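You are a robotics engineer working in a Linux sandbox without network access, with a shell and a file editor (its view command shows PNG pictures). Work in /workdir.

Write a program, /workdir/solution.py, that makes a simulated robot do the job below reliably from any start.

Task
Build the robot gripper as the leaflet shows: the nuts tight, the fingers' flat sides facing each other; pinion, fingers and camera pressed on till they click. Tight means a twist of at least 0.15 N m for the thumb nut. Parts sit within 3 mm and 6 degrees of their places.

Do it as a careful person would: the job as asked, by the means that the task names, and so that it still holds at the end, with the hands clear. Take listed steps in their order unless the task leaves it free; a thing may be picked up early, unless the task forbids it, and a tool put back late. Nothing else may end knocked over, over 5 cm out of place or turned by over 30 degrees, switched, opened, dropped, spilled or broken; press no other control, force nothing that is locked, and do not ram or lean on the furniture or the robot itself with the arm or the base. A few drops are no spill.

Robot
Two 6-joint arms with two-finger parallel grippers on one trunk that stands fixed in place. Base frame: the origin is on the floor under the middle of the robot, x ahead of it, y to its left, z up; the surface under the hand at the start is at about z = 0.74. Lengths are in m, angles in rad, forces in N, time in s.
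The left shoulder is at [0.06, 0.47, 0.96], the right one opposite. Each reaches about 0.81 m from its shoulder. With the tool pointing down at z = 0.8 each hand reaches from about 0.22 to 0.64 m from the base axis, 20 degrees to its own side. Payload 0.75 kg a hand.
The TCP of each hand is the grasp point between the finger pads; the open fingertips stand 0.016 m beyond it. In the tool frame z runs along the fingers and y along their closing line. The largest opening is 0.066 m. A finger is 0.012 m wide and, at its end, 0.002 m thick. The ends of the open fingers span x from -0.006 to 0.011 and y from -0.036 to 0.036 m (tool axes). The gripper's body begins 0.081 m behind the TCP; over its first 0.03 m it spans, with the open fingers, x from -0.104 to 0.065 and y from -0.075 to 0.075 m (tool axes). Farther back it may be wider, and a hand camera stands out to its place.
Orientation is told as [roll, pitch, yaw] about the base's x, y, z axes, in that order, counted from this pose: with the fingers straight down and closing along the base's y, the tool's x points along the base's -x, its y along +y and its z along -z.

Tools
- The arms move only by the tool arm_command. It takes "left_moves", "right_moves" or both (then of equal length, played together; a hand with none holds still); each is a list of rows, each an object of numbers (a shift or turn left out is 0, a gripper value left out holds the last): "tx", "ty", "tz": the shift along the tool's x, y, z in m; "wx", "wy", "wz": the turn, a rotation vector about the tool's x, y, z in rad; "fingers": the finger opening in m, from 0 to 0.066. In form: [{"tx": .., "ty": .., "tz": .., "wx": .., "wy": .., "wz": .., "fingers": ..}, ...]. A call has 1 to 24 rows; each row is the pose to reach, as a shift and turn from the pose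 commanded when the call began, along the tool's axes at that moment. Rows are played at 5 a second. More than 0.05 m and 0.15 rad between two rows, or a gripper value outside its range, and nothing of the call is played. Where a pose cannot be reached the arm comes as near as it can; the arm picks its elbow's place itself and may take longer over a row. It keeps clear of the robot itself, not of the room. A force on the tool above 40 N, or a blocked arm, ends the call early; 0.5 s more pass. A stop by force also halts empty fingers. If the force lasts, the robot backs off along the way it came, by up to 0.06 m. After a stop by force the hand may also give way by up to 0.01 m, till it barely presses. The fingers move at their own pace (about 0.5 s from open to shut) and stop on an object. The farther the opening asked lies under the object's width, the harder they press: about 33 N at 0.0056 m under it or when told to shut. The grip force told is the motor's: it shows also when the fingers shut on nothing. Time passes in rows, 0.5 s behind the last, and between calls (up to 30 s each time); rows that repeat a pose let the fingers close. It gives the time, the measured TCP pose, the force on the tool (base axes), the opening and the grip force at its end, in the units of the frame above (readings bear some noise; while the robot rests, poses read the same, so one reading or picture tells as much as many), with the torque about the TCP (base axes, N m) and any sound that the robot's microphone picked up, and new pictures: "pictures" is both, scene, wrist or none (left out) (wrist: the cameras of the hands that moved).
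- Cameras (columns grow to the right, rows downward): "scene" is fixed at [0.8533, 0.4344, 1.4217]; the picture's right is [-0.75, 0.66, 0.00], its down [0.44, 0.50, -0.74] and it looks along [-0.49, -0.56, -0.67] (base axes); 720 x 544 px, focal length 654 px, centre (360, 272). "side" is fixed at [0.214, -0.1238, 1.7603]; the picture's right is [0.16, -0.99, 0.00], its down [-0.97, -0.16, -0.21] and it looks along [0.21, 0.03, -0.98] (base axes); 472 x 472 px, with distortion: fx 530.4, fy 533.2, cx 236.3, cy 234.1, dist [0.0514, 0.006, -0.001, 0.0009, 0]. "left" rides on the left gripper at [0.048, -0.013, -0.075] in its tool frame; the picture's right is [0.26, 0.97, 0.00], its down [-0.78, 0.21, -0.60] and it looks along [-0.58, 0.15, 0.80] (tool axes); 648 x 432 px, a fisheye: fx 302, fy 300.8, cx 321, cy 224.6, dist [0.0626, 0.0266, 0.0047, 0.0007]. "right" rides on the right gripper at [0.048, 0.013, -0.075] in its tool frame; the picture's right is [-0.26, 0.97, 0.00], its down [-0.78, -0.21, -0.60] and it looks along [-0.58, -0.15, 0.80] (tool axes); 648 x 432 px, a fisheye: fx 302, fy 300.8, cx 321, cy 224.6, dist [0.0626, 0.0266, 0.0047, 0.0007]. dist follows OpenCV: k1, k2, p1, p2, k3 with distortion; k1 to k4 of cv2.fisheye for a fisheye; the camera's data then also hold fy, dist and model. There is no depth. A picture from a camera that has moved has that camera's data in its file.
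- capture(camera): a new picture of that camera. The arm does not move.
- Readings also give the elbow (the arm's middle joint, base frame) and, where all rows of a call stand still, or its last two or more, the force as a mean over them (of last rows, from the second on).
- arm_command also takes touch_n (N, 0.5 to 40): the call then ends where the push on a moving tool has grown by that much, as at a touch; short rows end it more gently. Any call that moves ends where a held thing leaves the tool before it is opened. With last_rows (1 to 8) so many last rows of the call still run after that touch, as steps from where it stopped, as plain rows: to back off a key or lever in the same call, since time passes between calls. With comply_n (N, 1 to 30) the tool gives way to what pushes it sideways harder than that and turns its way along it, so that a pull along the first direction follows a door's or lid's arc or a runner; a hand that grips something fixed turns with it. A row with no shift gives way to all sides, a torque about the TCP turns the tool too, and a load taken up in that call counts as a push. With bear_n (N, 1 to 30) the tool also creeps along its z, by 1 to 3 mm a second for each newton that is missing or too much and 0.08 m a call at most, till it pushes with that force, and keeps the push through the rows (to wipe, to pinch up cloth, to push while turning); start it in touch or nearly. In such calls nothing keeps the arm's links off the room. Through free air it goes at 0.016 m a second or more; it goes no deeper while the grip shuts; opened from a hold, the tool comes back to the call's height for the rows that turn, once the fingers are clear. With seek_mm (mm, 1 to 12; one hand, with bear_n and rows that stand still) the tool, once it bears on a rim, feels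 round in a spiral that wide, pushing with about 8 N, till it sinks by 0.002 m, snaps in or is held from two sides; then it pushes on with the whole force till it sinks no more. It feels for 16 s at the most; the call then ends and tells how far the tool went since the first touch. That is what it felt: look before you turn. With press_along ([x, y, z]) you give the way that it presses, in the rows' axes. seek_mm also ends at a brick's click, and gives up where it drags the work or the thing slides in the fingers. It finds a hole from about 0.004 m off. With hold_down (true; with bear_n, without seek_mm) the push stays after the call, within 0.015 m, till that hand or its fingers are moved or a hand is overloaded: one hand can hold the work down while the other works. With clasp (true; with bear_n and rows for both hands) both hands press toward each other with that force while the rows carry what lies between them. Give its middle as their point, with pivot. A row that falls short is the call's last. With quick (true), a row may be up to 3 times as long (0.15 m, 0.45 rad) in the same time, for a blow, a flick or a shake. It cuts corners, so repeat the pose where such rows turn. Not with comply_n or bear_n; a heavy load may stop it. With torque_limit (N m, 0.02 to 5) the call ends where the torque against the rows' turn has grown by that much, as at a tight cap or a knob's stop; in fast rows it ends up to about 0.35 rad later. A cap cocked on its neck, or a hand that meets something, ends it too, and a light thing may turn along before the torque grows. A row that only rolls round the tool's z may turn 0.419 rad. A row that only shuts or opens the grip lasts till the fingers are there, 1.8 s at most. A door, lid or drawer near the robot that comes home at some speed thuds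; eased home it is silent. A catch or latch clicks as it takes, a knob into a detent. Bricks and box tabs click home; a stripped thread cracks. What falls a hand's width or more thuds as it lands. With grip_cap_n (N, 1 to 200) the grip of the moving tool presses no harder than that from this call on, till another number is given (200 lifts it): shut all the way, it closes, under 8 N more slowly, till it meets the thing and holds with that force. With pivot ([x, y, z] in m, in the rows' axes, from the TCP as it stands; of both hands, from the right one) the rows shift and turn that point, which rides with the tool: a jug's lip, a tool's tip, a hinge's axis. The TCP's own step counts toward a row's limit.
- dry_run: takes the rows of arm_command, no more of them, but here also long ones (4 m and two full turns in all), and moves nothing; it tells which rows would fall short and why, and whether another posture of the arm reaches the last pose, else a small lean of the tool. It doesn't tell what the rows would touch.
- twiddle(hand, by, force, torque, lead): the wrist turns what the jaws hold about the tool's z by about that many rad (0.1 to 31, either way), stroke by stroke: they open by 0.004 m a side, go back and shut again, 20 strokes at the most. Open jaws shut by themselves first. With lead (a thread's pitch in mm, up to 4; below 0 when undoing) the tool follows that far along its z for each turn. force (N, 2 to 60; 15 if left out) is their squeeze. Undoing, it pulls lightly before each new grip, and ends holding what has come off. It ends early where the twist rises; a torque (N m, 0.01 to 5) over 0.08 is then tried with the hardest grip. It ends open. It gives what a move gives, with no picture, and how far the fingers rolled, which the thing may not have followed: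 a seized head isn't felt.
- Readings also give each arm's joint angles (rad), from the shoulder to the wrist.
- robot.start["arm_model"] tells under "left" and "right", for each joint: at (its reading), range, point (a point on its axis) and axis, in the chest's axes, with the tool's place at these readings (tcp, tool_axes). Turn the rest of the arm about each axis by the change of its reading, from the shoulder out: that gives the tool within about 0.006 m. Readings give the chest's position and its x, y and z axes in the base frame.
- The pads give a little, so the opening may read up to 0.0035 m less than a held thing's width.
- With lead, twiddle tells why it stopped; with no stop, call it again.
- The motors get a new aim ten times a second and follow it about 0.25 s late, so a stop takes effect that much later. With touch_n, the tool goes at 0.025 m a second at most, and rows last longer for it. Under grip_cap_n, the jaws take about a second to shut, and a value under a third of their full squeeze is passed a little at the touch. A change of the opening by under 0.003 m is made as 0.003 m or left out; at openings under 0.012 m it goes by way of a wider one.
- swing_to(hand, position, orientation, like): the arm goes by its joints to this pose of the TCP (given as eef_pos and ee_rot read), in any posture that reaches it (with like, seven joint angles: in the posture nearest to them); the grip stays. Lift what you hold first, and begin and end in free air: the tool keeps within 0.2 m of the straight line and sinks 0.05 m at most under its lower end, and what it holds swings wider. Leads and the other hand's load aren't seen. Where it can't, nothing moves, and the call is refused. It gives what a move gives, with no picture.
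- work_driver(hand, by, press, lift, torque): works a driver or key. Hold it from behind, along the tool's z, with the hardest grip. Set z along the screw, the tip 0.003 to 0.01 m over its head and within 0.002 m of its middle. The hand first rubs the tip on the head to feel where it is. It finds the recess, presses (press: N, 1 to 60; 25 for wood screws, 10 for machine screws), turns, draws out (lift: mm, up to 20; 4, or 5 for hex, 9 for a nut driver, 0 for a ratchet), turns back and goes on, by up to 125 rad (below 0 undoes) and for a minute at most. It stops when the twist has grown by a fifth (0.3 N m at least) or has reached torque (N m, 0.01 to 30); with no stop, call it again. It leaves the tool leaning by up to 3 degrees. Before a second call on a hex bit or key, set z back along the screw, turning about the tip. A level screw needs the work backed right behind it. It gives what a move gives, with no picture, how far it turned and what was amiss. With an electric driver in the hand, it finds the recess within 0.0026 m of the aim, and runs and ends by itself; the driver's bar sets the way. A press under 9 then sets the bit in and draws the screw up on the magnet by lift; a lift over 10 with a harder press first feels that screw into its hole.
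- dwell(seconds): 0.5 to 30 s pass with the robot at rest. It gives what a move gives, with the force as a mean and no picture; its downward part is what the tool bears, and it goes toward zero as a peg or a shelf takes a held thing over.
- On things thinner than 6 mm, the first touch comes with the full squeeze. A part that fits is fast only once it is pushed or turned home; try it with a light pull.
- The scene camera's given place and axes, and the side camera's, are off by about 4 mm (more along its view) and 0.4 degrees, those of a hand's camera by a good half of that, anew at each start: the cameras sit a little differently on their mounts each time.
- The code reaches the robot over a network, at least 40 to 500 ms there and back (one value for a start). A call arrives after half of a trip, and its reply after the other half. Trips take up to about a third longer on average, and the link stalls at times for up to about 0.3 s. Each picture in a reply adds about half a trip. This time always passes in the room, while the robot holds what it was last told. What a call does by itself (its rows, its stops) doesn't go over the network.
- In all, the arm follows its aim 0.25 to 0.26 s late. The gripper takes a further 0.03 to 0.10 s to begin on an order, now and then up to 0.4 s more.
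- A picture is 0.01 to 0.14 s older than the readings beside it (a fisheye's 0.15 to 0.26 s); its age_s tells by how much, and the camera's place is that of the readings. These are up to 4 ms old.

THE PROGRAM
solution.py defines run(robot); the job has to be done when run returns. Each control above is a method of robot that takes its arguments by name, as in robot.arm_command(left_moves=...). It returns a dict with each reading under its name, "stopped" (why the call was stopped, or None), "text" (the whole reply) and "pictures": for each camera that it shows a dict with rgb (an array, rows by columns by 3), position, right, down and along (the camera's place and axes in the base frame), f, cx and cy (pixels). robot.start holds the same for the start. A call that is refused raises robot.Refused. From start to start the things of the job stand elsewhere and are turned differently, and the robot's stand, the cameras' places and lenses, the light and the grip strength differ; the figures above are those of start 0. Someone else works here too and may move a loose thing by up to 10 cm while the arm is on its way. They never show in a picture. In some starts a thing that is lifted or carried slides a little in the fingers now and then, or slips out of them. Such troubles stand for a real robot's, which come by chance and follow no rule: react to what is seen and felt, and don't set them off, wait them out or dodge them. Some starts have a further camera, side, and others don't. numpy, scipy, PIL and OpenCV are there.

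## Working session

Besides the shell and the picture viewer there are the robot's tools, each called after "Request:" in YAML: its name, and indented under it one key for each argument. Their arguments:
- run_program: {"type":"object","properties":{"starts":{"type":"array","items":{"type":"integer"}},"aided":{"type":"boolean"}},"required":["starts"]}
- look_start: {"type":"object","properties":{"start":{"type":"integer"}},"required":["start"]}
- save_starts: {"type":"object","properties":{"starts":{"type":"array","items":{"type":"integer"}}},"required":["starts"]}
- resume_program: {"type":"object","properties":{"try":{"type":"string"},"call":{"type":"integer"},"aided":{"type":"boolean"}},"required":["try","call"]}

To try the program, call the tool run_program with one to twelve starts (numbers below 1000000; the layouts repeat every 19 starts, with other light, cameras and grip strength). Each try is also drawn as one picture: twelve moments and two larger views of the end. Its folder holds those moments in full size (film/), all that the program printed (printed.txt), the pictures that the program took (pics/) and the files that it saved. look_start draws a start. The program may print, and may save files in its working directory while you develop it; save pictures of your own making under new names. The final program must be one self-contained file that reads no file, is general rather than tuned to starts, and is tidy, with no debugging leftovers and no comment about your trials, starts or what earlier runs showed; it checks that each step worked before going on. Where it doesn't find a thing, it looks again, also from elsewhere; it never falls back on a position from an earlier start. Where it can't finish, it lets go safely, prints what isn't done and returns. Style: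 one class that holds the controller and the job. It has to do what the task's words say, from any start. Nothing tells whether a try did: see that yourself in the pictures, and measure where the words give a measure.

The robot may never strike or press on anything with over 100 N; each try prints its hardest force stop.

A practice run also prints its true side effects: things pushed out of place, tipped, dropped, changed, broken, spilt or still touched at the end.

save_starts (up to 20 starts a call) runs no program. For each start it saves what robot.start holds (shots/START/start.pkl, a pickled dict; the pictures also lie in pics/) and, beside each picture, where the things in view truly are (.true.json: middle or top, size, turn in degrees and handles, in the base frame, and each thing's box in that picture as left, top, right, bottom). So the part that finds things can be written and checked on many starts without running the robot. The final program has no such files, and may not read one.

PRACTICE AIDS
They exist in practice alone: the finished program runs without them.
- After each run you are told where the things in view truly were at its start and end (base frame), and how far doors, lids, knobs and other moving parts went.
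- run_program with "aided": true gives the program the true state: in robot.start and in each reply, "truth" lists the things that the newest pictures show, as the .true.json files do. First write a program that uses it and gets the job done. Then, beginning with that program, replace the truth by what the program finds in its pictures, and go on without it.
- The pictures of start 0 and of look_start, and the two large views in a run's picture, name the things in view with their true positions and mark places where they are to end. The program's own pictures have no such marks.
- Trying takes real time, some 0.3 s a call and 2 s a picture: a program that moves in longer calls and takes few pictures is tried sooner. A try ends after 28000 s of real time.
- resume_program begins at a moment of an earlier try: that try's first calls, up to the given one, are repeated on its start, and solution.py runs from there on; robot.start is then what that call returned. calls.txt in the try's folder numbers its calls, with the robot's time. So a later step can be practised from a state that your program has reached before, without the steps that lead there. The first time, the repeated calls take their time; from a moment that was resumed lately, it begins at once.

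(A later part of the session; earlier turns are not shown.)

```bash
cd /workdir; cat src/e_core.py
```

```text
from d_kit import *


class Trouble(Exception):
    """A step did not work out and has to be taken again."""


class Core:

    def __init__(self, robot):
        self.robot = robot
        self.kit = make_kit()
        self.base_shape, self.base_red = base_shape()
        self.fixtures = fixture_shapes()
        self.base = None
        self.parts = []
        self.sounds = ''
        start, self.arms = robot.start, []
        for name, side in (('right', -1), ('left', 1)):
            read = read_pose(start, name)
            self.arms.append(Rec(
                name=name, side=side, aim=read, zero=np.zeros(6), load=None, parked=False, gain=np.ones(3, np.float32),
                shoulder=np.add(start['chest position'], start['arm_model'][name]['point'][1]),
                mount=inverse(read) @ place_of(start['pictures'][name]), lens=lens_of(start['pictures'][name]),
                picture_size=np.shape(start['pictures'][name]['rgb'])[:2]))
        self.take_readings(start)

    # ------------------------------------------------------------ moving

    def take_readings(self, reply):
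        self.reply = reply
        for arm in self.arms:
            arm.read = read_pose(reply, arm.name)
            arm.q = backward(arm.shoulder, arm.read) + arm.zero
            arm.tool = forward(arm.shoulder, arm.q)
            arm.opening = reply[arm.name + '_opening']
            arm.force = np.array(reply[arm.name + '_ft_force'])

    def lag(self, arm):
        """How far each joint's command lies ahead of the joint."""
        return backward(arm.shoulder, arm.aim) + arm.zero - arm.q

    def send(self, arm, aims, fingers=None, **options):
        """Command these joint angles, one a row; gives the reason if the robot stopped short."""
        aims = np.array(aims) - arm.zero
        aims[:, 2] = np.maximum(aims[:, 2], 0.15)
        poses = [arm.aim]
        for M in forward(arm.shoulder, aims):
            last, step = poses[-1], twist_of(inverse(poses[-1]) @ M)
            n = int(max(np.linalg.norm(step[:3]) / 0.048, np.linalg.norm(step[3:]) / 0.145)) + 1
            poses += [last @ twist(step * i / n) for i in range(1, n)] + [M]
        for first in range(1, len(poses), 24):
            back, chunk = inverse(arm.aim), poses[first:first + 24]
            rows = [dict(zip(('tx', 'ty', 'tz', 'wx', 'wy', 'wz'), map(float, twist_of(back @ M)))) for M in chunk]
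            if fingers is not None:
                rows[0]['fingers'] = float(np.clip(fingers, 0, WIDEST))
            last_chunk = first + 24 >= len(poses)
            wanted = {key: value for key, value in options.items() if last_chunk or key != 'pictures'}
            self.take_readings(self.robot.arm_command(**{arm.name + '_moves': rows}, **wanted))
            self.sounds += self.reply['text']
            if self.reply['stopped']:
                arm.aim = arm.read
                return self.reply['stopped']
            arm.aim = chunk[-1]
        return None

    def follow(self, arm, path, rest=0, **options):
        """Move through these joint angles, leading each joint by what friction and sag hold it back."""
        q, lag, aims = arm.q, self.lag(arm), []
        for goal in path:
            share = np.minimum(1, np.abs(goal - q) / 0.002)
            lag = lag + (SAG + FRICTION * np.sign(goal - q) - lag) * share
            aims.append(goal + lag)
            q = goal
        return self.send(arm, aims + aims[-1:] * rest, **options)

    def straight(self, arm, start, goal, pace):
        """Joint angles along a straight line of the tool, at most pace metres apart."""
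        way, spin = goal[:3, 3] - start[:3, 3], turn_vector(goal[:3, :3] @ start[:3, :3].T)
        n = max(2, int(max(np.linalg.norm(way), np.linalg.norm(spin) * 0.2) / pace) + 1)
        poses = [pose(turn(spin * s) @ start[:3, :3], start[:3, 3] + way * s) for s in np.arange(1, n + 1) / n]
        return list(backward(arm.shoulder, np.array(poses)))

    def glide(self, arm, goal, pace=0.008, **options):
        return self.follow(arm, self.straight(arm, arm.tool, goal, pace), **options)

    def work_fingers(self, arm, opening, rows=1, **options):
        """Open or shut the fingers while the arm stays as it is commanded."""
        return self.send(arm, [arm.q + self.lag(arm)] * rows, fingers=opening, **options)

    def raised(self, arm, tool, height):
        """A tool pose lifted by a height, and drawn in as far as the arm's reach asks."""
        wrist = tool[:3, 3] - HAND * tool[:3, 2] - arm.shoulder
        reach = max(np.linalg.norm(wrist), 0.598)
        out = min(np.hypot(*wrist[:2]), np.sqrt(reach ** 2 - (wrist[2] + height) ** 2))
        return shift(np.r_[unit(wrist[:2]) * out - wrist[:2], height]) @ tool

    def sweep(self, arm, a, b):
        """Joint angles on a gently starting and ending move between two postures."""
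        share = np.linspace(0, 1, 41)
        poses = forward(arm.shoulder, a + (b - a) * share[:, None])
        steps = [max(np.linalg.norm(B[:3, 3] - A[:3, 3]) / 0.04, angle_of(A[:3, :3].T @ B[:3, :3]) / 0.135)
                 for A, B in zip(poses, poses[1:])]
        length = np.r_[0, np.cumsum(steps) + 1e-9 * np.arange(1, 41)]
        n = int(length[-1]) + 3
        paces = np.minimum(1, 0.4 * np.minimum(np.arange(1, n + 1), np.arange(n, 0, -1)))
        return [a + (b - a) * s for s in np.interp(np.cumsum(paces) / paces.sum() * length[-1], length, share)]

    def travel(self, arm, goal, fingers=None, rest=0, **options):
        """Bring the tool to a pose by the lowest way that clears everything."""
        if not arm.parked:
            self.make_room(arm)
        things, opening = self.obstacles(), arm.opening if fingers is None else fingers
        ends = [self.clearance(arm, M, opening, things) for M in (arm.tool, goal)]
        for height in (0, 0.015, 0.03, 0.05, 0.07, 0.1, 0.13, 0.17):
            level = min(arm.tool[2, 3], goal[2, 3]) + height
            above = [self.raised(arm, M, max(level - M[2, 3], min(height, 0.03) * (gap < 0.012)))
                     for M, gap in zip((arm.tool, goal), ends)]
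            middle = self.sweep(arm, *backward(arm.shoulder, np.array(above)))
            checked = np.vstack([middle, (np.array(middle[1:]) + middle[:-1]) / 2])
            if all(self.clearance(arm, M, opening, things) > 0.011 for M in forward(arm.shoulder, checked)):
                break
        rise, sink = [self.straight(arm, A, B, 0.02) if abs(A[2, 3] - B[2, 3]) > MM else []
                      for A, B in ((arm.tool, above[0]), (above[1], goal))]
        path = rise + middle + sink
        stopped = self.follow(arm, path, rest, fingers=fingers, **options)
        if stopped:
            raise Trouble(f'the {arm.name} arm stopped on its way: {stopped}')

    def make_room(self, arm):
        """Park the other arm at its own side."""
        for other in self.arms:
            if other is not arm and not other.parked:
                self.park(other)

    def park(self, arm):
        arm.parked = True
        self.travel(arm, pose(DOWN, arm.shoulder + (0.26, -0.04 * arm.side, 0.02)))

    def use(self, arm):
        self.make_room(arm)
        arm.parked = False
        return arm

    # ------------------------------------------------------------ what is in the way

    def obstacles(self, without=None):
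        things = [(part.kind.shape, part.pose) for part in self.parts if part is not without]
        return things + [(shape, self.base) for shape in (self.base_shape, *self.fixtures[:2]) if self.base is not None]

    def floor_under(self, points):
        """The height of the mat, or beside it of the table, under points."""
        if self.base is None:
            return np.full(np.shape(points)[:-1], MAT_TOP)
        local = (np.asarray(points)[..., :2] - self.base[:2, 3]) @ self.base[:2, :2]
        on_mat = ((local > MAT_LOW) & (local < MAT_HIGH)).all(-1)
        return self.base[2, 3] - MAT_THICKNESS * ~on_mat

    def room_above_table(self, points):
        """How far points stay from the table and from the leaflets that lean behind the mat."""
        room = points[..., 2] - self.floor_under(points)
        if self.base is not None:
            local = move(inverse(self.base), points)
            room = np.minimum(room, (LEAFLET_FOOT - local[..., 0]) * 0.94 + (local[..., 2] + MAT_THICKNESS) * 0.34)
        return room.min(-1)

    def clearance(self, arm, tool, opening, things, loaded=True):
        """The least distance of the hand, and of what it holds, from the table and from these things."""
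        bodies = [(JAW, tool @ N) for N in jaw_poses(opening)] + [(PALM, tool)]
        if loaded and arm.load:
            bodies.append((arm.load.kind.shape, tool @ arm.load.hold))
        least = min(0.02, *(self.room_above_table(move(M, shape.corners)) for shape, M in bodies))
        for (a, A), (b, B) in itertools.product(bodies, things):
            least = min(least, distance_between(a, A, b, B, max(least, MM)))
        return least

    # ------------------------------------------------------------ looking

    def hand_view(self, arm, picture=None):
        """The hand camera's picture, with its true place, its colours balanced and the fingers masked."""
        view = make_view(picture or self.reply['pictures'][arm.name])
        view.arm, view.read, view.opening = arm, arm.read, arm.opening
        self.settle_view(view)
        self.balance(view, arm.gain)
        arm.gain = view.gain
        return view

    def settle_view(self, view):
        arm = view.arm
        view.tool = forward(arm.shoulder, backward(arm.shoulder, view.read) + arm.zero)
        view.camera = view.tool @ arm.mount
        view.covers = [(JAW, inverse(arm.mount) @ N, 0.7 * MM) for N in jaw_poses(view.opening)]

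    def balance(self, view, fallback):
        """Scale the colours so that the mat has its usual one."""
        view.gain = fallback
        if self.base is not None:
            grid = np.stack([*np.meshgrid(*np.linspace(MAT_LOW, MAT_HIGH, 50).T), np.zeros((50, 50))], -1)
            rgb, free = self.pixels_at(view, move(self.base, grid))
            rgb = rgb[free & (rgb.min(-1) > 50) & (rgb[..., 2] > 1.03 * rgb[..., 0]) & (rgb[..., 2] < 2 * rgb[..., 0])]
            if len(rgb) > 30:
                view.gain = MAT_COLOUR / np.median(rgb, axis=0)

    def pixels_at(self, view, grid):
        """The picture's colours at a grid of points, and which of them are in sight."""
        points = move(inverse(view.camera), grid)
        px, free = in_picture(view, points)
        for shape, N, margin in view.covers:
            back = inverse(N)
            free[free] = ~blocked(shape, back[:3, 3], move(back, points[free]), -2 * margin)
        return sample(view.image, px), free

    def look_from(self, arm, tool, **options):
        self.travel(self.use(arm), tool, rest=1, pictures='wrist', **options)
        return self.hand_view(arm)

    def look_again(self, arm):
        self.work_fingers(arm, None, pictures='wrist')
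        return self.hand_view(arm)

    def viewpoints(self, arm, target, distance, ray, leans=(0, 0.2, 0.4, 0.6), sways=(0,)):
        """Reachable tool poses whose camera sees a target along a ray of the tool's axes, with their costs."""
        out = unit((target - arm.shoulder) * (1, 1, 0))
        poses, costs = [], []
        for lean, sway, yaw in itertools.product(leans, sways, np.arange(24) * np.pi / 12):
            R = turn(np.cross(out, UP) * lean + out * sway) @ rot_z(yaw) @ DOWN
            poses.append(pose(R, target - R @ (unit(ray) * distance + arm.mount[:3, 3])))
            costs.append(lean ** 2 + sway ** 2 + 4 * max(0, (R @ unit(ray))[2] + 0.75))
        q = backward(arm.shoulder, np.array(poses))
        costs = costs + strain(arm, q) + 0.1 * np.abs(q - arm.q)[:, 5]
        return [(costs[i], poses[i]) for i in np.argsort(costs) if np.isfinite(costs[i])]

    def is_roomy(self, arm, tool, gap=0.015):
        return self.clearance(arm, tool, WIDEST, self.obstacles()) > gap

    # ------------------------------------------------------------ the base and the arms' true geometry

    def red_spots(self, view):
        """Places on the table, largest first, where a picture shows enough red to be the base."""
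        xs, ys = np.arange(0.2, 0.66, 0.002), np.arange(-0.45, 0.45, 0.002)
        grid = np.stack([*np.meshgrid(xs, ys), np.full((len(ys), len(xs)), MAT_TOP + 0.008)], -1)
        rgb, free = self.pixels_at(view, grid)
        mask = cv2.morphologyEx(((likeness(rgb, 'red') > 0.5) & free).astype(np.uint8), cv2.MORPH_OPEN, np.ones((3, 3)))
        count, _, stats, middles = cv2.connectedComponentsWithStats(mask)
        spots = [(stats[i, 4], np.array([xs[0] + 0.002 * middles[i, 0], ys[0] + 0.002 * middles[i, 1], MAT_TOP]))
                 for i in range(1, count) if stats[i, 4] > 700]
        return [spot for _, spot in sorted(spots, key=lambda item: -item[0])]

    def base_candidates(self):
        """Where the base may be: by the fixed cameras first, then by the hands' from several places."""
        for arm in self.arms:
            self.park(arm)
        for camera in ('scene', 'side'):
            if camera in self.robot.start['pictures']:
                yield from self.red_spots(make_view(self.robot.capture(camera=camera)['pictures'][camera]))[:2]
        for arm, y in itertools.product(self.arms, (0.1, 0.25)):
            yield from self.red_spots(self.look_from(arm, pose(DOWN, (0.42, y * arm.side, 0.95))))[:2]

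    def sight_base(self, view, guess, slack):
        """The base's pose as one picture shows it, searched within some slack of a guess."""
        starts = [guess]
        if slack:
            half = 1.15 * self.base_red.radius
            patch = make_patch(view, view.camera, move(guess, self.base_red.middle), half + slack, int(80 * (1 + slack / half)))
            turns = [guess @ pose(rot_z(a)) for a in np.linspace(-7, 7, 13) * slack]
            starts = [shift(way) @ M for _, M, way in match_outlines(patch, 'red', self.base_red, turns, 80)[:2]]
        sights, spread, fits = [(view, view.camera)], np.repeat([0.003 + slack / 3, 0.01 + slack * 2], 3), []
        for M in starts:
            if slack:
                M = fit([(self.base_red, np.eye(4))], M, sights, spread, (10, 8, 6, 6, 4, 3), 'red').pose
            fits.append(fit([(self.base_shape, np.eye(4))], M, sights, spread, (3, 2, 2, 1.5, 1, 1)))
        return max(fits, key=lambda found: found.support)

    def calibrate(self):
        """Find the base, and from views of it the zeros of both arms' joints and the places of their cameras."""
        sightings = []
        for spot in self.base_candidates():
            self.base = shift(spot)
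            arms = sorted(self.arms, key=lambda arm: np.linalg.norm(arm.shoulder - spot))
            if all(self.calibrate_arm(arm, sightings) for arm in arms):
                return
            self.base, sightings = None, []
        raise Trouble('the base was not found')

    def calibrate_arm(self, arm, sightings):
        views, taken = [], []
        for attempt in range(11):
            first = not any(s.arm is arm for s in sightings)
            target = move(self.base, (-0.008, 0, 0.015))
            choices = self.viewpoints(arm, target, 0.26 if first else 0.21, (-0.2, 0, 1), sways=(0, -0.35, 0.35))
            for i, (cost, M) in enumerate(choices):
                novelty = min([np.abs(backward(arm.shoulder, M) - q)[3:] @ (1, 1, 0.6) for q in taken], default=0)
                choices[i] = (cost - 2 * min(novelty, 1.0), M)
            tool = next(M for _, M in sorted(choices, key=lambda item: item[0])
                        if self.is_roomy(arm, M, 0.019) and M[2, 3] > MAT_TOP + 0.11)
            views.append(self.look_from(arm, tool, fingers=WIDEST))
            taken.append(arm.q)
            if attempt in (0, 2, 5):
                arm.by_fingers = fit_mount(views, inverse(arm.read) @ place_of(self.reply['pictures'][arm.name]))
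                arm.mount = arm.by_fingers.pose
                self.settle_view(views[-1])
            found = self.sight_base(views[-1], self.base, 0.06 if first else 0.015)
            self.note('base', views[-1], found)
            if found.support > 0.35 and found.count > 400:
                sightings.append(Rec(arm=arm, q=arm.q - arm.zero, base=inverse(views[-1].camera) @ found.pose))
                self.solve_geometry(sightings)
            elif attempt >= 2 and first:
                return False
            if sum(s.arm is arm for s in sightings) >= 7:
                break
        return True

    def solve_geometry(self, sightings):
        arms = [arm for arm in self.arms if any(s.arm is arm for s in sightings)]
        origin = self.base[:2, 3].copy()

        def unpack(x):
            base = pose(rot_z(x[3]), np.r_[origin + x[:2], MAT_TOP + x[2]])
            return base, [(arm, x[4 + 12 * k:10 + 12 * k], x[10 + 12 * k:16 + 12 * k]) for k, arm in enumerate(arms)]

        def misfit(x):
            base, unknowns = unpack(x)
            errors = [x[:4] / (0.02, 0.02, 0.001, 0.05)]
            for arm, zero, mount in unknowns:
                own = [s for s in sightings if s.arm is arm]
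                D = inverse(base) @ forward(arm.shoulder, np.array([s.q for s in own]) + zero) @ (
                    arm.by_fingers.pose @ twist(mount)) @ np.array([s.base for s in own])
                errors += [D[:, :3, 3].ravel() / 0.0004, Rotation.from_matrix(D[:, :3, :3]).as_rotvec().ravel() / 0.002,
                           zero / (0.02, 0.01, 0.01, 0.05, 0.05, 0.05), np.linalg.cholesky(arm.by_fingers.known).T @ mount]
            return np.concatenate(errors)

        x = np.concatenate([np.zeros(4)] + [np.r_[arm.zero, np.zeros(6)] for arm in arms])
        x = least_squares(misfit, least_squares(misfit, x, x_scale=0.01).x, loss='soft_l1', f_scale=2, x_scale=0.01).x
        self.base, unknowns = unpack(x)
        for arm, zero, mount in unknowns:
            arm.zero, arm.mount = zero, arm.by_fingers.pose @ twist(mount)
        self.take_readings(self.reply)
        self.note('geometry', x, misfit(x))

    def note(self, *what):
        pass
```

```bash
cd /workdir; cat src/f_find.py src/g_plan.py
```

```text
from e_core import *


class Finder(Core):

    # ------------------------------------------------------------ finding the loose parts

    def known_things(self, without=None):
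        return self.obstacles(without) + [(self.fixtures[2], self.base)]

    def blots(self, view, colour):
        """Blots of a colour that nothing known explains: a point behind each one's middle, its radius and its area."""
        mask = likeness(view.image[::2, ::2] * view.gain, colour) > 0.2
        cells = np.argwhere(mask)
        eye, ways = view.camera[:3, 3], rays(view.lens, cells[:, ::-1] * 2.0) @ view.camera[:3, :3].T
        lengths = (self.base[2, 3] - eye[2]) / np.minimum(ways[:, 2], -0.05)
        ground = eye + ways * lengths[:, None]
        local = move(inverse(self.base), ground)[:, :2]
        keep = (lengths < 0.45) & ((local > WORK_LOW) & (local < WORK_HIGH + (0.01, 0))).all(1)
        keep &= in_picture(view, move(inverse(view.camera), ground))[1]
        for shape, M in [(shape, view.camera @ N) for shape, N, _ in view.covers] + self.known_things():
            back = inverse(M)
            keep[keep] = ~blocked(shape, move(back, eye), move(back, ground[keep]), -1.5 * MM)
        mask[tuple(cells[~keep].T)] = False
        count, labels = cv2.connectedComponents(cv2.morphologyEx(mask.astype(np.uint8), cv2.MORPH_OPEN, np.ones((2, 2))))
        found = []
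        for label in range(1, count):
            own = labels[tuple(cells.T)] == label
            if own.any():
                way, length = unit(ways[own].max(0) + ways[own].min(0)), lengths[own].mean()
                found.append(Rec(view=view, point=eye + way * length, area=own.sum() * (2 * length / view.lens.f[0]) ** 2,
                                 radius=np.linalg.norm(ways[own] - way, axis=1).max() * length, cost=length / -way[2]))
        return found

    def on_ray(self, kind, R, eye, point):
        """The pose of a part, turned by R, that rests on the table with its middle on a ray."""
        shape, floor = kind.shape, self.base[2, 3]
        for _ in range(2):
            height = floor + (R @ shape.middle)[2] - (shape.corners @ R[2]).min()
            middle = eye + (point - eye) * (height - eye[2]) / (point - eye)[2]
            over_rails = (np.abs(move(inverse(self.base), middle) - self.fixtures[0].middle)[:2] < 0.04).all()
            floor = self.floor_under(middle) + RAIL_TOP * (over_rails and kind.name == 'keeper')
        return laid(shape, R, middle[:2], floor)

    def near_mat_edge(self, kind, M):
        local = move(inverse(self.base) @ M, kind.shape.corners)[:, :2]
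        return (np.r_[local.min(0) - MAT_LOW, MAT_HIGH - local.max(0)] < 0.004).any()

    def rate(self, view, kind, found, others):
        """How surely a fit shows the part: by the blot that it fills and by the edges that it explains."""
        seen = contrast(view, view.camera, kind.shape, found.pose, kind.colour, others)
        edges = 0.4 + (found.support - 0.4) * found.count / kind.edge_count
        upright = (kind.alike[:, :3, 2] @ found.pose[2, :3]).max() > 0.95
        return (0.3 * seen.inside - 0.3 * seen.outside + 0.6 * edges) * min(1, 0.3 + seen.seen) + 0.03 * upright

    def identify(self, view, kind, point, slack, ups, others, most=6):
        """The poses, best first, in which a part may lie near a point with one of these directions up."""
        shape, eye, size = kind.shape, view.camera[:3, 3], 40 if kind.shape.radius < 0.03 else 56
        poses = [self.on_ray(kind, R, eye, point) for R in postures(kind, ups, 12 * int(1.5 + shape.radius / 0.018))]
        half = 1.25 * shape.radius
        patch = make_patch(view, view.camera, move(poses[0], shape.middle), half + slack, int(size * (1 + slack / half)), others)
        matches, tried = match_outlines(patch, kind.colour, shape, poses, size), []
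        upright = [match for match in matches if match[1][2, 2] > 0.95]
        reverse = [match for match in upright if match[1][:2, 0] @ upright[0][1][:2, 0] < -0.5]
        for _, M, way in upright[:1] + reverse[:1] + matches:
            rivals = [other for other, _ in tried if np.abs(other[2, :3] - M[2, :3]).max() < 0.01]
            if len(tried) < most and len(rivals) < 2 and all(unlike(kind, M, other) > 0.5 for other, _ in tried):
                tried.append((M, way))
        found = []
        for M, way in tried:
            M = self.on_ray(kind, M[:3, :3], eye, move(M, shape.middle) + way)
            loose = ups is kind.leans or self.near_mat_edge(kind, M)
            spread = (0.006, 0.006, 0.006, 0.12, 0.12, 0.2) if loose else (0.004, 0.004, 0.0015, 0.02, 0.02, 0.2)
            found.append(self.refit(view, kind, M, spread, others))
        return sorted(found, key=lambda item: -item.score)

    def refit(self, view, kind, M, spread, others):
        wide = 3.0 + 0.002 * view.lens.f[0] / np.linalg.norm(M[:3, 3] - view.camera[:3, 3])
        found = fit([(kind.shape, np.eye(4))], M, [(view, view.camera)], spread, (wide, 4, 3, 3, 2, 1.5, 1, 1), kind.colour, others)
        return Rec(kind=kind, pose=found.pose, score=self.rate(view, kind, found, others), support=found.support,
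                   eye=view.camera[:3, 3], placed=False)

    def take_stock(self, views):
        """Add the loose parts that these views show and that are not known yet."""
        for kind in sorted(self.kit.values(), key=lambda kind: -kind.shape.radius):
            sides = np.sort(kind.shape.high - kind.shape.low)
            usual, doubtful = 0.8 * sides[2] * np.mean(sides[:2]), []
            blots = [blot for view in views for blot in self.blots(view, kind.colour) if 0.2 < blot.area / usual < 4]
            for blot in sorted(blots, key=lambda blot: blot.cost + 0.2 * abs(np.log(blot.area / usual)))[:8 + 4 * kind.count]:
                known = self.known_things()
                explained = any(blocked(shape, move(inverse(M), blot.view.camera[:3, 3]), move(inverse(M), blot.point[None]))[0]
                                for shape, M in known if shape is kind.shape)
                if self.lacking(kind) and not explained:
                    slack = max(0.008, blot.radius - 0.5 * kind.shape.radius)
                    part = self.identify(blot.view, kind, blot.point, slack, kind.rests, known, 4)[0]
                    self.note('blot', blot, part)
                    if part.score > 0.82:
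                        self.admit(part)
                    elif part.score > 0.4:
                        doubtful.append(part)
            for part in sorted(doubtful, key=lambda part: -part.score):
                self.admit(part)

    def lacking(self, kind):
        return kind.count - sum(part.kind is kind for part in self.parts)

    def admit(self, part):
        """Take a part on the list, unless all of its kind are there or something else fills its place."""
        shape = part.kind.shape
        before_leaflet = move(inverse(self.base) @ part.pose, shape.middle)[0] < LEAFLET_FOOT - 0.002
        if self.lacking(part.kind) and before_leaflet and all(
                distance_between(shape, part.pose, other, M) > -3 * MM
                and np.linalg.norm(move(part.pose, shape.middle) - move(M, other.middle)) > 0.012
                for other, M in self.obstacles() if other is not self.fixtures[0]):
            self.parts.append(part)

    def survey_poses(self, low, high):
        """Few tool poses, each with its arm, from which the hand cameras see all of a rectangle on the table."""
        xs, ys = (np.linspace(a + 0.02, b - 0.02, int((b - a) / 0.025)) for a, b in zip(low, high))
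        cells = move(self.base, np.stack([*np.meshgrid(xs, ys), np.zeros((len(ys), len(xs)))], -1).reshape(-1, 3))
        round_ = np.array([(0.025, 0, 0), (-0.025, 0, 0), (0, 0.025, 0), (0, -0.025, 0), (0, 0, 0.03)])
        options = []
        for arm in self.arms:
            for target in cells[np.random.default_rng(len(self.sounds)).permutation(len(cells))[:40]]:
                for cost, tool in self.viewpoints(arm, target, 0.26, (-0.3, 0, 1), (-0.35, 0, 0.35))[:24:4]:
                    if cost < 1 and tool[1, 3] * arm.side > -0.12 and self.clearance(arm, tool, WIDEST, []) > 0.019:
                        seen = Rec(image=np.empty((*arm.picture_size, 0)), lens=arm.lens)
                        points = move(inverse(tool @ arm.mount), cells[:, None] + round_)
                        free = in_picture(seen, points)[1].all(1)
                        ways = cells - (tool @ arm.mount)[:3, 3]
                        free &= (np.linalg.norm(ways, axis=1) < 0.36) & (unit(ways)[:, 2] < -0.65)
                        for N in jaw_poses(WIDEST):
                            back = inverse(N) @ arm.mount
                            free[free] = ~blocked(JAW, back[:3, 3], move(back, points[free].reshape(-1, 3))).reshape(-1, 5).any(1)
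                        options.append((free, cost, arm, tool))
        unseen, chosen = np.ones(len(cells), bool), []
        while options and len(chosen) < 12:
            free, _, arm, tool = max(options, key=lambda o: (o[0] & unseen).sum() * (1 - 0.3 * o[1]))
            if (free & unseen).sum() < 3:
                break
            unseen &= ~free
            chosen.append((arm, tool))
        return sorted(chosen, key=lambda item: (item[0].parked, item[0].side, -abs(item[1][1, 3])))

    def survey(self):
        """Look over the whole work area and find the loose parts anew."""
        views = [self.look_from(arm, tool, fingers=WIDEST) for arm, tool in self.survey_poses(WORK_LOW, WORK_HIGH)]
        self.parts = [part for part in self.parts if part.placed]
        self.note('survey', views)
        self.take_stock(views)

    def close_view(self, part, earlier):
        """Look at a part from near by, if possible from another side than in some earlier views."""
        shape, choices = part.kind.shape, []
        target = move(part.pose, shape.middle)
        for arm, distance in itertools.product(self.arms, (0.15, 0.18, 0.22)):
            for cost, M in self.viewpoints(arm, target, distance + 0.6 * shape.radius, (-0.42, 0, 1), (0, 0.25, 0.5))[:40]:
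                way = unit(target - (M @ arm.mount)[:3, 3])
                novelty = min([np.linalg.norm(way - unit(target - view.camera[:3, 3])) for view in earlier], default=0)
                choices.append((cost + 5 * distance + 0.3 * arm.parked + 2 * (way[2] + 0.8) ** 2 - 2 * min(novelty, 0.8), arm, M))
        for _, arm, M in sorted(choices, key=lambda choice: choice[0]):
            eye = (M @ arm.mount)[:3, 3]
            if self.is_roomy(arm, M) and not any(blocked(other, move(inverse(N), eye), move(inverse(N), target[None]), -0.005)[0]
                                                 for other, N in self.obstacles(part) if other is not self.fixtures[0]):
                return self.look_from(arm, M, fingers=WIDEST)
        raise Trouble(f'there is no view of the {part.kind.name}')

    def inspect(self, part):
        """Make sure of a loose part's pose by close views; tells whether the part is there."""
        kind, views, guesses, others = part.kind, [], [], self.obstacles(part)
        for _ in range(3):
            view, point = self.close_view(part, views), move(part.pose, kind.shape.middle)
            found = self.identify(view, kind, point, 0.01 + 0.3 * kind.shape.radius, kind.rests, others)
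            if 0.35 < found[0].score < 0.85:
                point = move(found[0].pose, kind.shape.middle)
                found = sorted(found + self.identify(view, kind, point, 0.3 * kind.shape.radius, kind.leans, others),
                               key=lambda guess: -guess.score)
            if found[0].score < 0.4 and not views:
                return False
            spread = (0.004, 0.004, 0.004, 0.06, 0.06, 0.06)
            guesses = [seen + [self.refit(view, kind, seen[0].pose, spread, others)] for seen in guesses[:3]]
            guesses += [[guess] + [self.refit(old, kind, guess.pose, spread, others) for old in views] for guess in found[:3]]
            views.append(view)
            guesses.sort(key=lambda seen: -sum(guess.score for guess in seen))
            scores = [np.mean([guess.score for guess in seen]) for seen in guesses]
            part.pose, part.score = self.merged(guesses[0]), scores[0]
            rival = max([score for score, seen in zip(scores, guesses) if unlike(kind, seen[0].pose, part.pose) > 0.5], default=0)
            self.note('inspect', view, part, rival)
            plain = part.pose[2, 2] > 0.95 and not self.near_mat_edge(kind, part.pose)
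            if (plain or len(views) > 1) and part.score > 0.7 and part.score > rival + 0.04:
                break
        return part.score > 0.55

    def merged(self, seen):
        """One pose from several sightings, each of them sure across its line of sight and less so along it."""
        kind, best = seen[0].kind, max(seen, key=lambda guess: guess.score)
        R, total, pull = best.pose[:3, :3], np.zeros((3, 3)), np.zeros(3)
        for guess in seen:
            middle = move(guess.pose, kind.shape.middle)
            way = unit(middle - guess.eye)
            weight = (np.eye(3) - 0.92 * np.outer(way, way)) * np.exp(10 * (guess.score - best.score))
            total, pull = total + weight, pull + weight @ middle
        ups = np.array([N[:3, :3] @ up for up in kind.rests for N in kind.alike])
        up = R @ ups[np.argmax(ups @ R[2])]
        if up[2] > 0.998 and not kind.round:
            R = turn_onto(up, UP) @ R
        M = pose(R, np.linalg.solve(total, pull) - R @ kind.shape.middle)
        points = move(M, kind.shape.points)
        gap = (points[:, 2] - self.floor_under(points)).min()
        way = unit(move(M, kind.shape.middle) - best.eye)
        return shift(-way * gap / way[2]) @ M if abs(gap) < 0.004 and not self.near_mat_edge(kind, M) else M
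from f_find import *


class Planner(Finder):

    # ------------------------------------------------------------ choosing grips

    def fits(self, kind, M, grip, width, things, gap):
        """Whether the hand has room to hold a part at M by a grip and to come and go, opened by a gap each side."""
        tool, opening = M @ grip, min(WIDEST, width + 2 * gap)
        return all(self.clearance(None, tool @ shift((0, 0, -back)), opening, things, False) > least
                   for back, least in ((0, 0.25 * gap), (0.02, 1.5 * MM)))

    def posture_costs(self, kind, M, chosen, rise):
        """For each arm, the costs of the chosen grips on a part at M, which also has to rise by some height."""
        tools = M @ grips_of(kind).poses[chosen]
        tilt = np.arccos(np.clip(-tools[:, 2, 2], -1, 1))
        costs = []
        for arm in self.arms:
            q, high = backward(arm.shoulder, tools), backward(arm.shoulder, shift((0, 0, rise)) @ tools)
            costs.append(np.maximum(strain(arm, q), strain(arm, high)) + 0.8 * tilt ** 2 + 3 * tools[:, 2, 1] ** 2)
        return np.array(costs)

    def clear_of_floor(self, kind, M, floor):
        """Which grips keep the hand above a floor."""
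        grips = grips_of(kind)
        rows = (M @ grips.poses)[:, 2]
        jaws = (rows[:, :3] @ (JAW.corners * (1, 0, 1)).T - np.abs(rows[:, 1:2]) * (
            JAW.corners[:, 1] + grips.widths[:, None] / 2 + 0.004)).min(1)
        return np.minimum(jaws - MM, (rows[:, :3] @ PALM.corners.T).min(1) - 0.006) + rows[:, 3] > floor

    def free_spots(self, part):
        """Roomy places on the mat where a part can be put down: for either arm and for both."""
        xs, ys = np.arange(MAT_LOW[0] + 0.02, MAT_HIGH[0] - 0.02, 0.01), np.arange(MAT_LOW[1] + 0.02, MAT_HIGH[1] - 0.01, 0.01)
        local = np.stack([*np.meshgrid(xs, ys), np.zeros((len(ys), len(xs)))], -1).reshape(-1, 3)
        spots, room = move(self.base, local), 0.02 + np.minimum(local[:, :2] - MAT_LOW, MAT_HIGH - local[:, :2]).min(1)
        for shape, M in self.obstacles(part) + [(self.fixtures[2], self.base)]:
            points = move(M, shape.points[::5])
            apart = np.linalg.norm(spots[:, None, :2] - points[:, :2], axis=-1)
            room = np.minimum(room, (apart + 0.02 * (shape is self.fixtures[2])).min(1))
        room = np.minimum(room - part.kind.shape.radius, 0.045)
        far = np.array([np.linalg.norm((spots - arm.shoulder)[:, :2], axis=1) for arm in self.arms])
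        chosen = []
        for awkward in (*np.abs(far - 0.42), np.maximum(0, far.max(0) - 0.5), np.maximum(0, far.max(0) - 0.5)):
            merit = room - 0.1 * awkward - sum(np.linalg.norm(spots - spot, axis=1) < 0.06 for spot in chosen)
            chosen.append(spots[np.argmax(merit)])
        return chosen

    def plan(self, part, goals, rise, shunned, held=None):
        """The next move toward one of some goal poses: arm, grip, and where to put the part, if need be on the mat."""
        kind, grips, things = part.kind, grips_of(part.kind), self.obstacles(part)
        count = len(grips.costs)

        def node(M, floor, rise, gap, final=False):
            chosen = np.flatnonzero(self.clear_of_floor(kind, M, floor))
            costs = np.full((2, count), np.inf, np.float32)
            costs[:, chosen] = self.posture_costs(kind, M, chosen, rise) + (self.seating_costs(kind, M, chosen) if final else 0)
            return Rec(pose=M, costs=costs, gap=gap, final=final)

        verdicts = {}

        def roomy(place, g):
            key = (np.round(place.pose @ grips.poses[g], 4) + 0.0).tobytes()
            if key not in verdicts:
                verdicts[key] = self.fits(kind, place.pose, grips.poses[g], grips.widths[g], things, place.gap)
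            return verdicts[key]

        def sift(place, enough):
            """Strike out the grips that have no room, from the cheapest on."""
            for g in np.argsort(place.costs.min(0))[:np.isfinite(place.costs.min(0)).sum()]:
                if enough <= 0 or not roomy(place, g):
                    place.costs[:, g] = np.inf
                else:
                    enough -= 1

        start = node(part.pose, self.base[2, 3] - MAT_THICKNESS, 0.02, 0.004)
        if held:
            start.costs[:] = np.inf
            start.costs[self.arms.index(held[0]), held[1]] = 0
        else:
            sift(start, 400)
            for k, g in shunned:
                start.costs[k] += 0.7 * np.exp(-(np.abs(grips.poses - grips.poses[g]).max((1, 2)) / 0.3) ** 2)
        places = [node(M, self.base[2, 3], rise, 0.001, True) for M in goals]
        for place in places:
            sift(place, 400)
        direct = min((start.costs + place.costs + grips.costs).min() for place in places)
        if direct > REGRIP:
            for spot, R in itertools.product(self.free_spots(part), postures(kind, kind.stands, 12)):
                places.append(node(laid(kind.shape, R, spot[:2], self.base[2, 3]), self.base[2, 3], 0.02, 0.004))
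        costs, finals = np.array([place.costs for place in places]), np.array([place.final for place in places])
        for _ in range(300):
            to_go = np.where(finals, 0, np.inf).astype(np.float32)
            for _ in range(4):
                holding = (costs + to_go[:, None, None]).min(0) + grips.costs
                to_go = np.where(finals, 0, (costs + holding).min((1, 2)) + REGRIP).astype(np.float32)
            total = start.costs + holding
            if not np.isfinite(total.min()):
                break
            k, g = np.unravel_index(np.argmin(total), total.shape)
            i = np.argmin(costs[:, k, g] + to_go)
            after = g if finals[i] else np.argmin((costs[i] + holding).min(0))
            crowded = [h for h in (g, after) if not roomy(places[i], h)]
            if not crowded:
                self.note('plan', total.min(), direct)
                return Rec(arm=self.arms[k], index=g, grip=grips.poses[g], width=grips.widths[g],
                           place=places[i].pose, final=finals[i])
            for h in crowded:
                costs[i][:, np.abs(grips.poses - grips.poses[h]).max((1, 2)) < 0.14] = np.inf
        raise Trouble(f'no grip takes the {kind.name} to its place')

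    def seating_costs(self, kind, M, chosen):
        """What grips cost on top when a part is to be fitted with them: the more upright the hand, the better."""
        tools = M @ grips_of(kind).poses[chosen]
        return kind.upright * np.arccos(np.clip(-tools[:, 2, 2], -1, 1)) ** 2 + 20 * tools[:, 2, 1] ** 2
```

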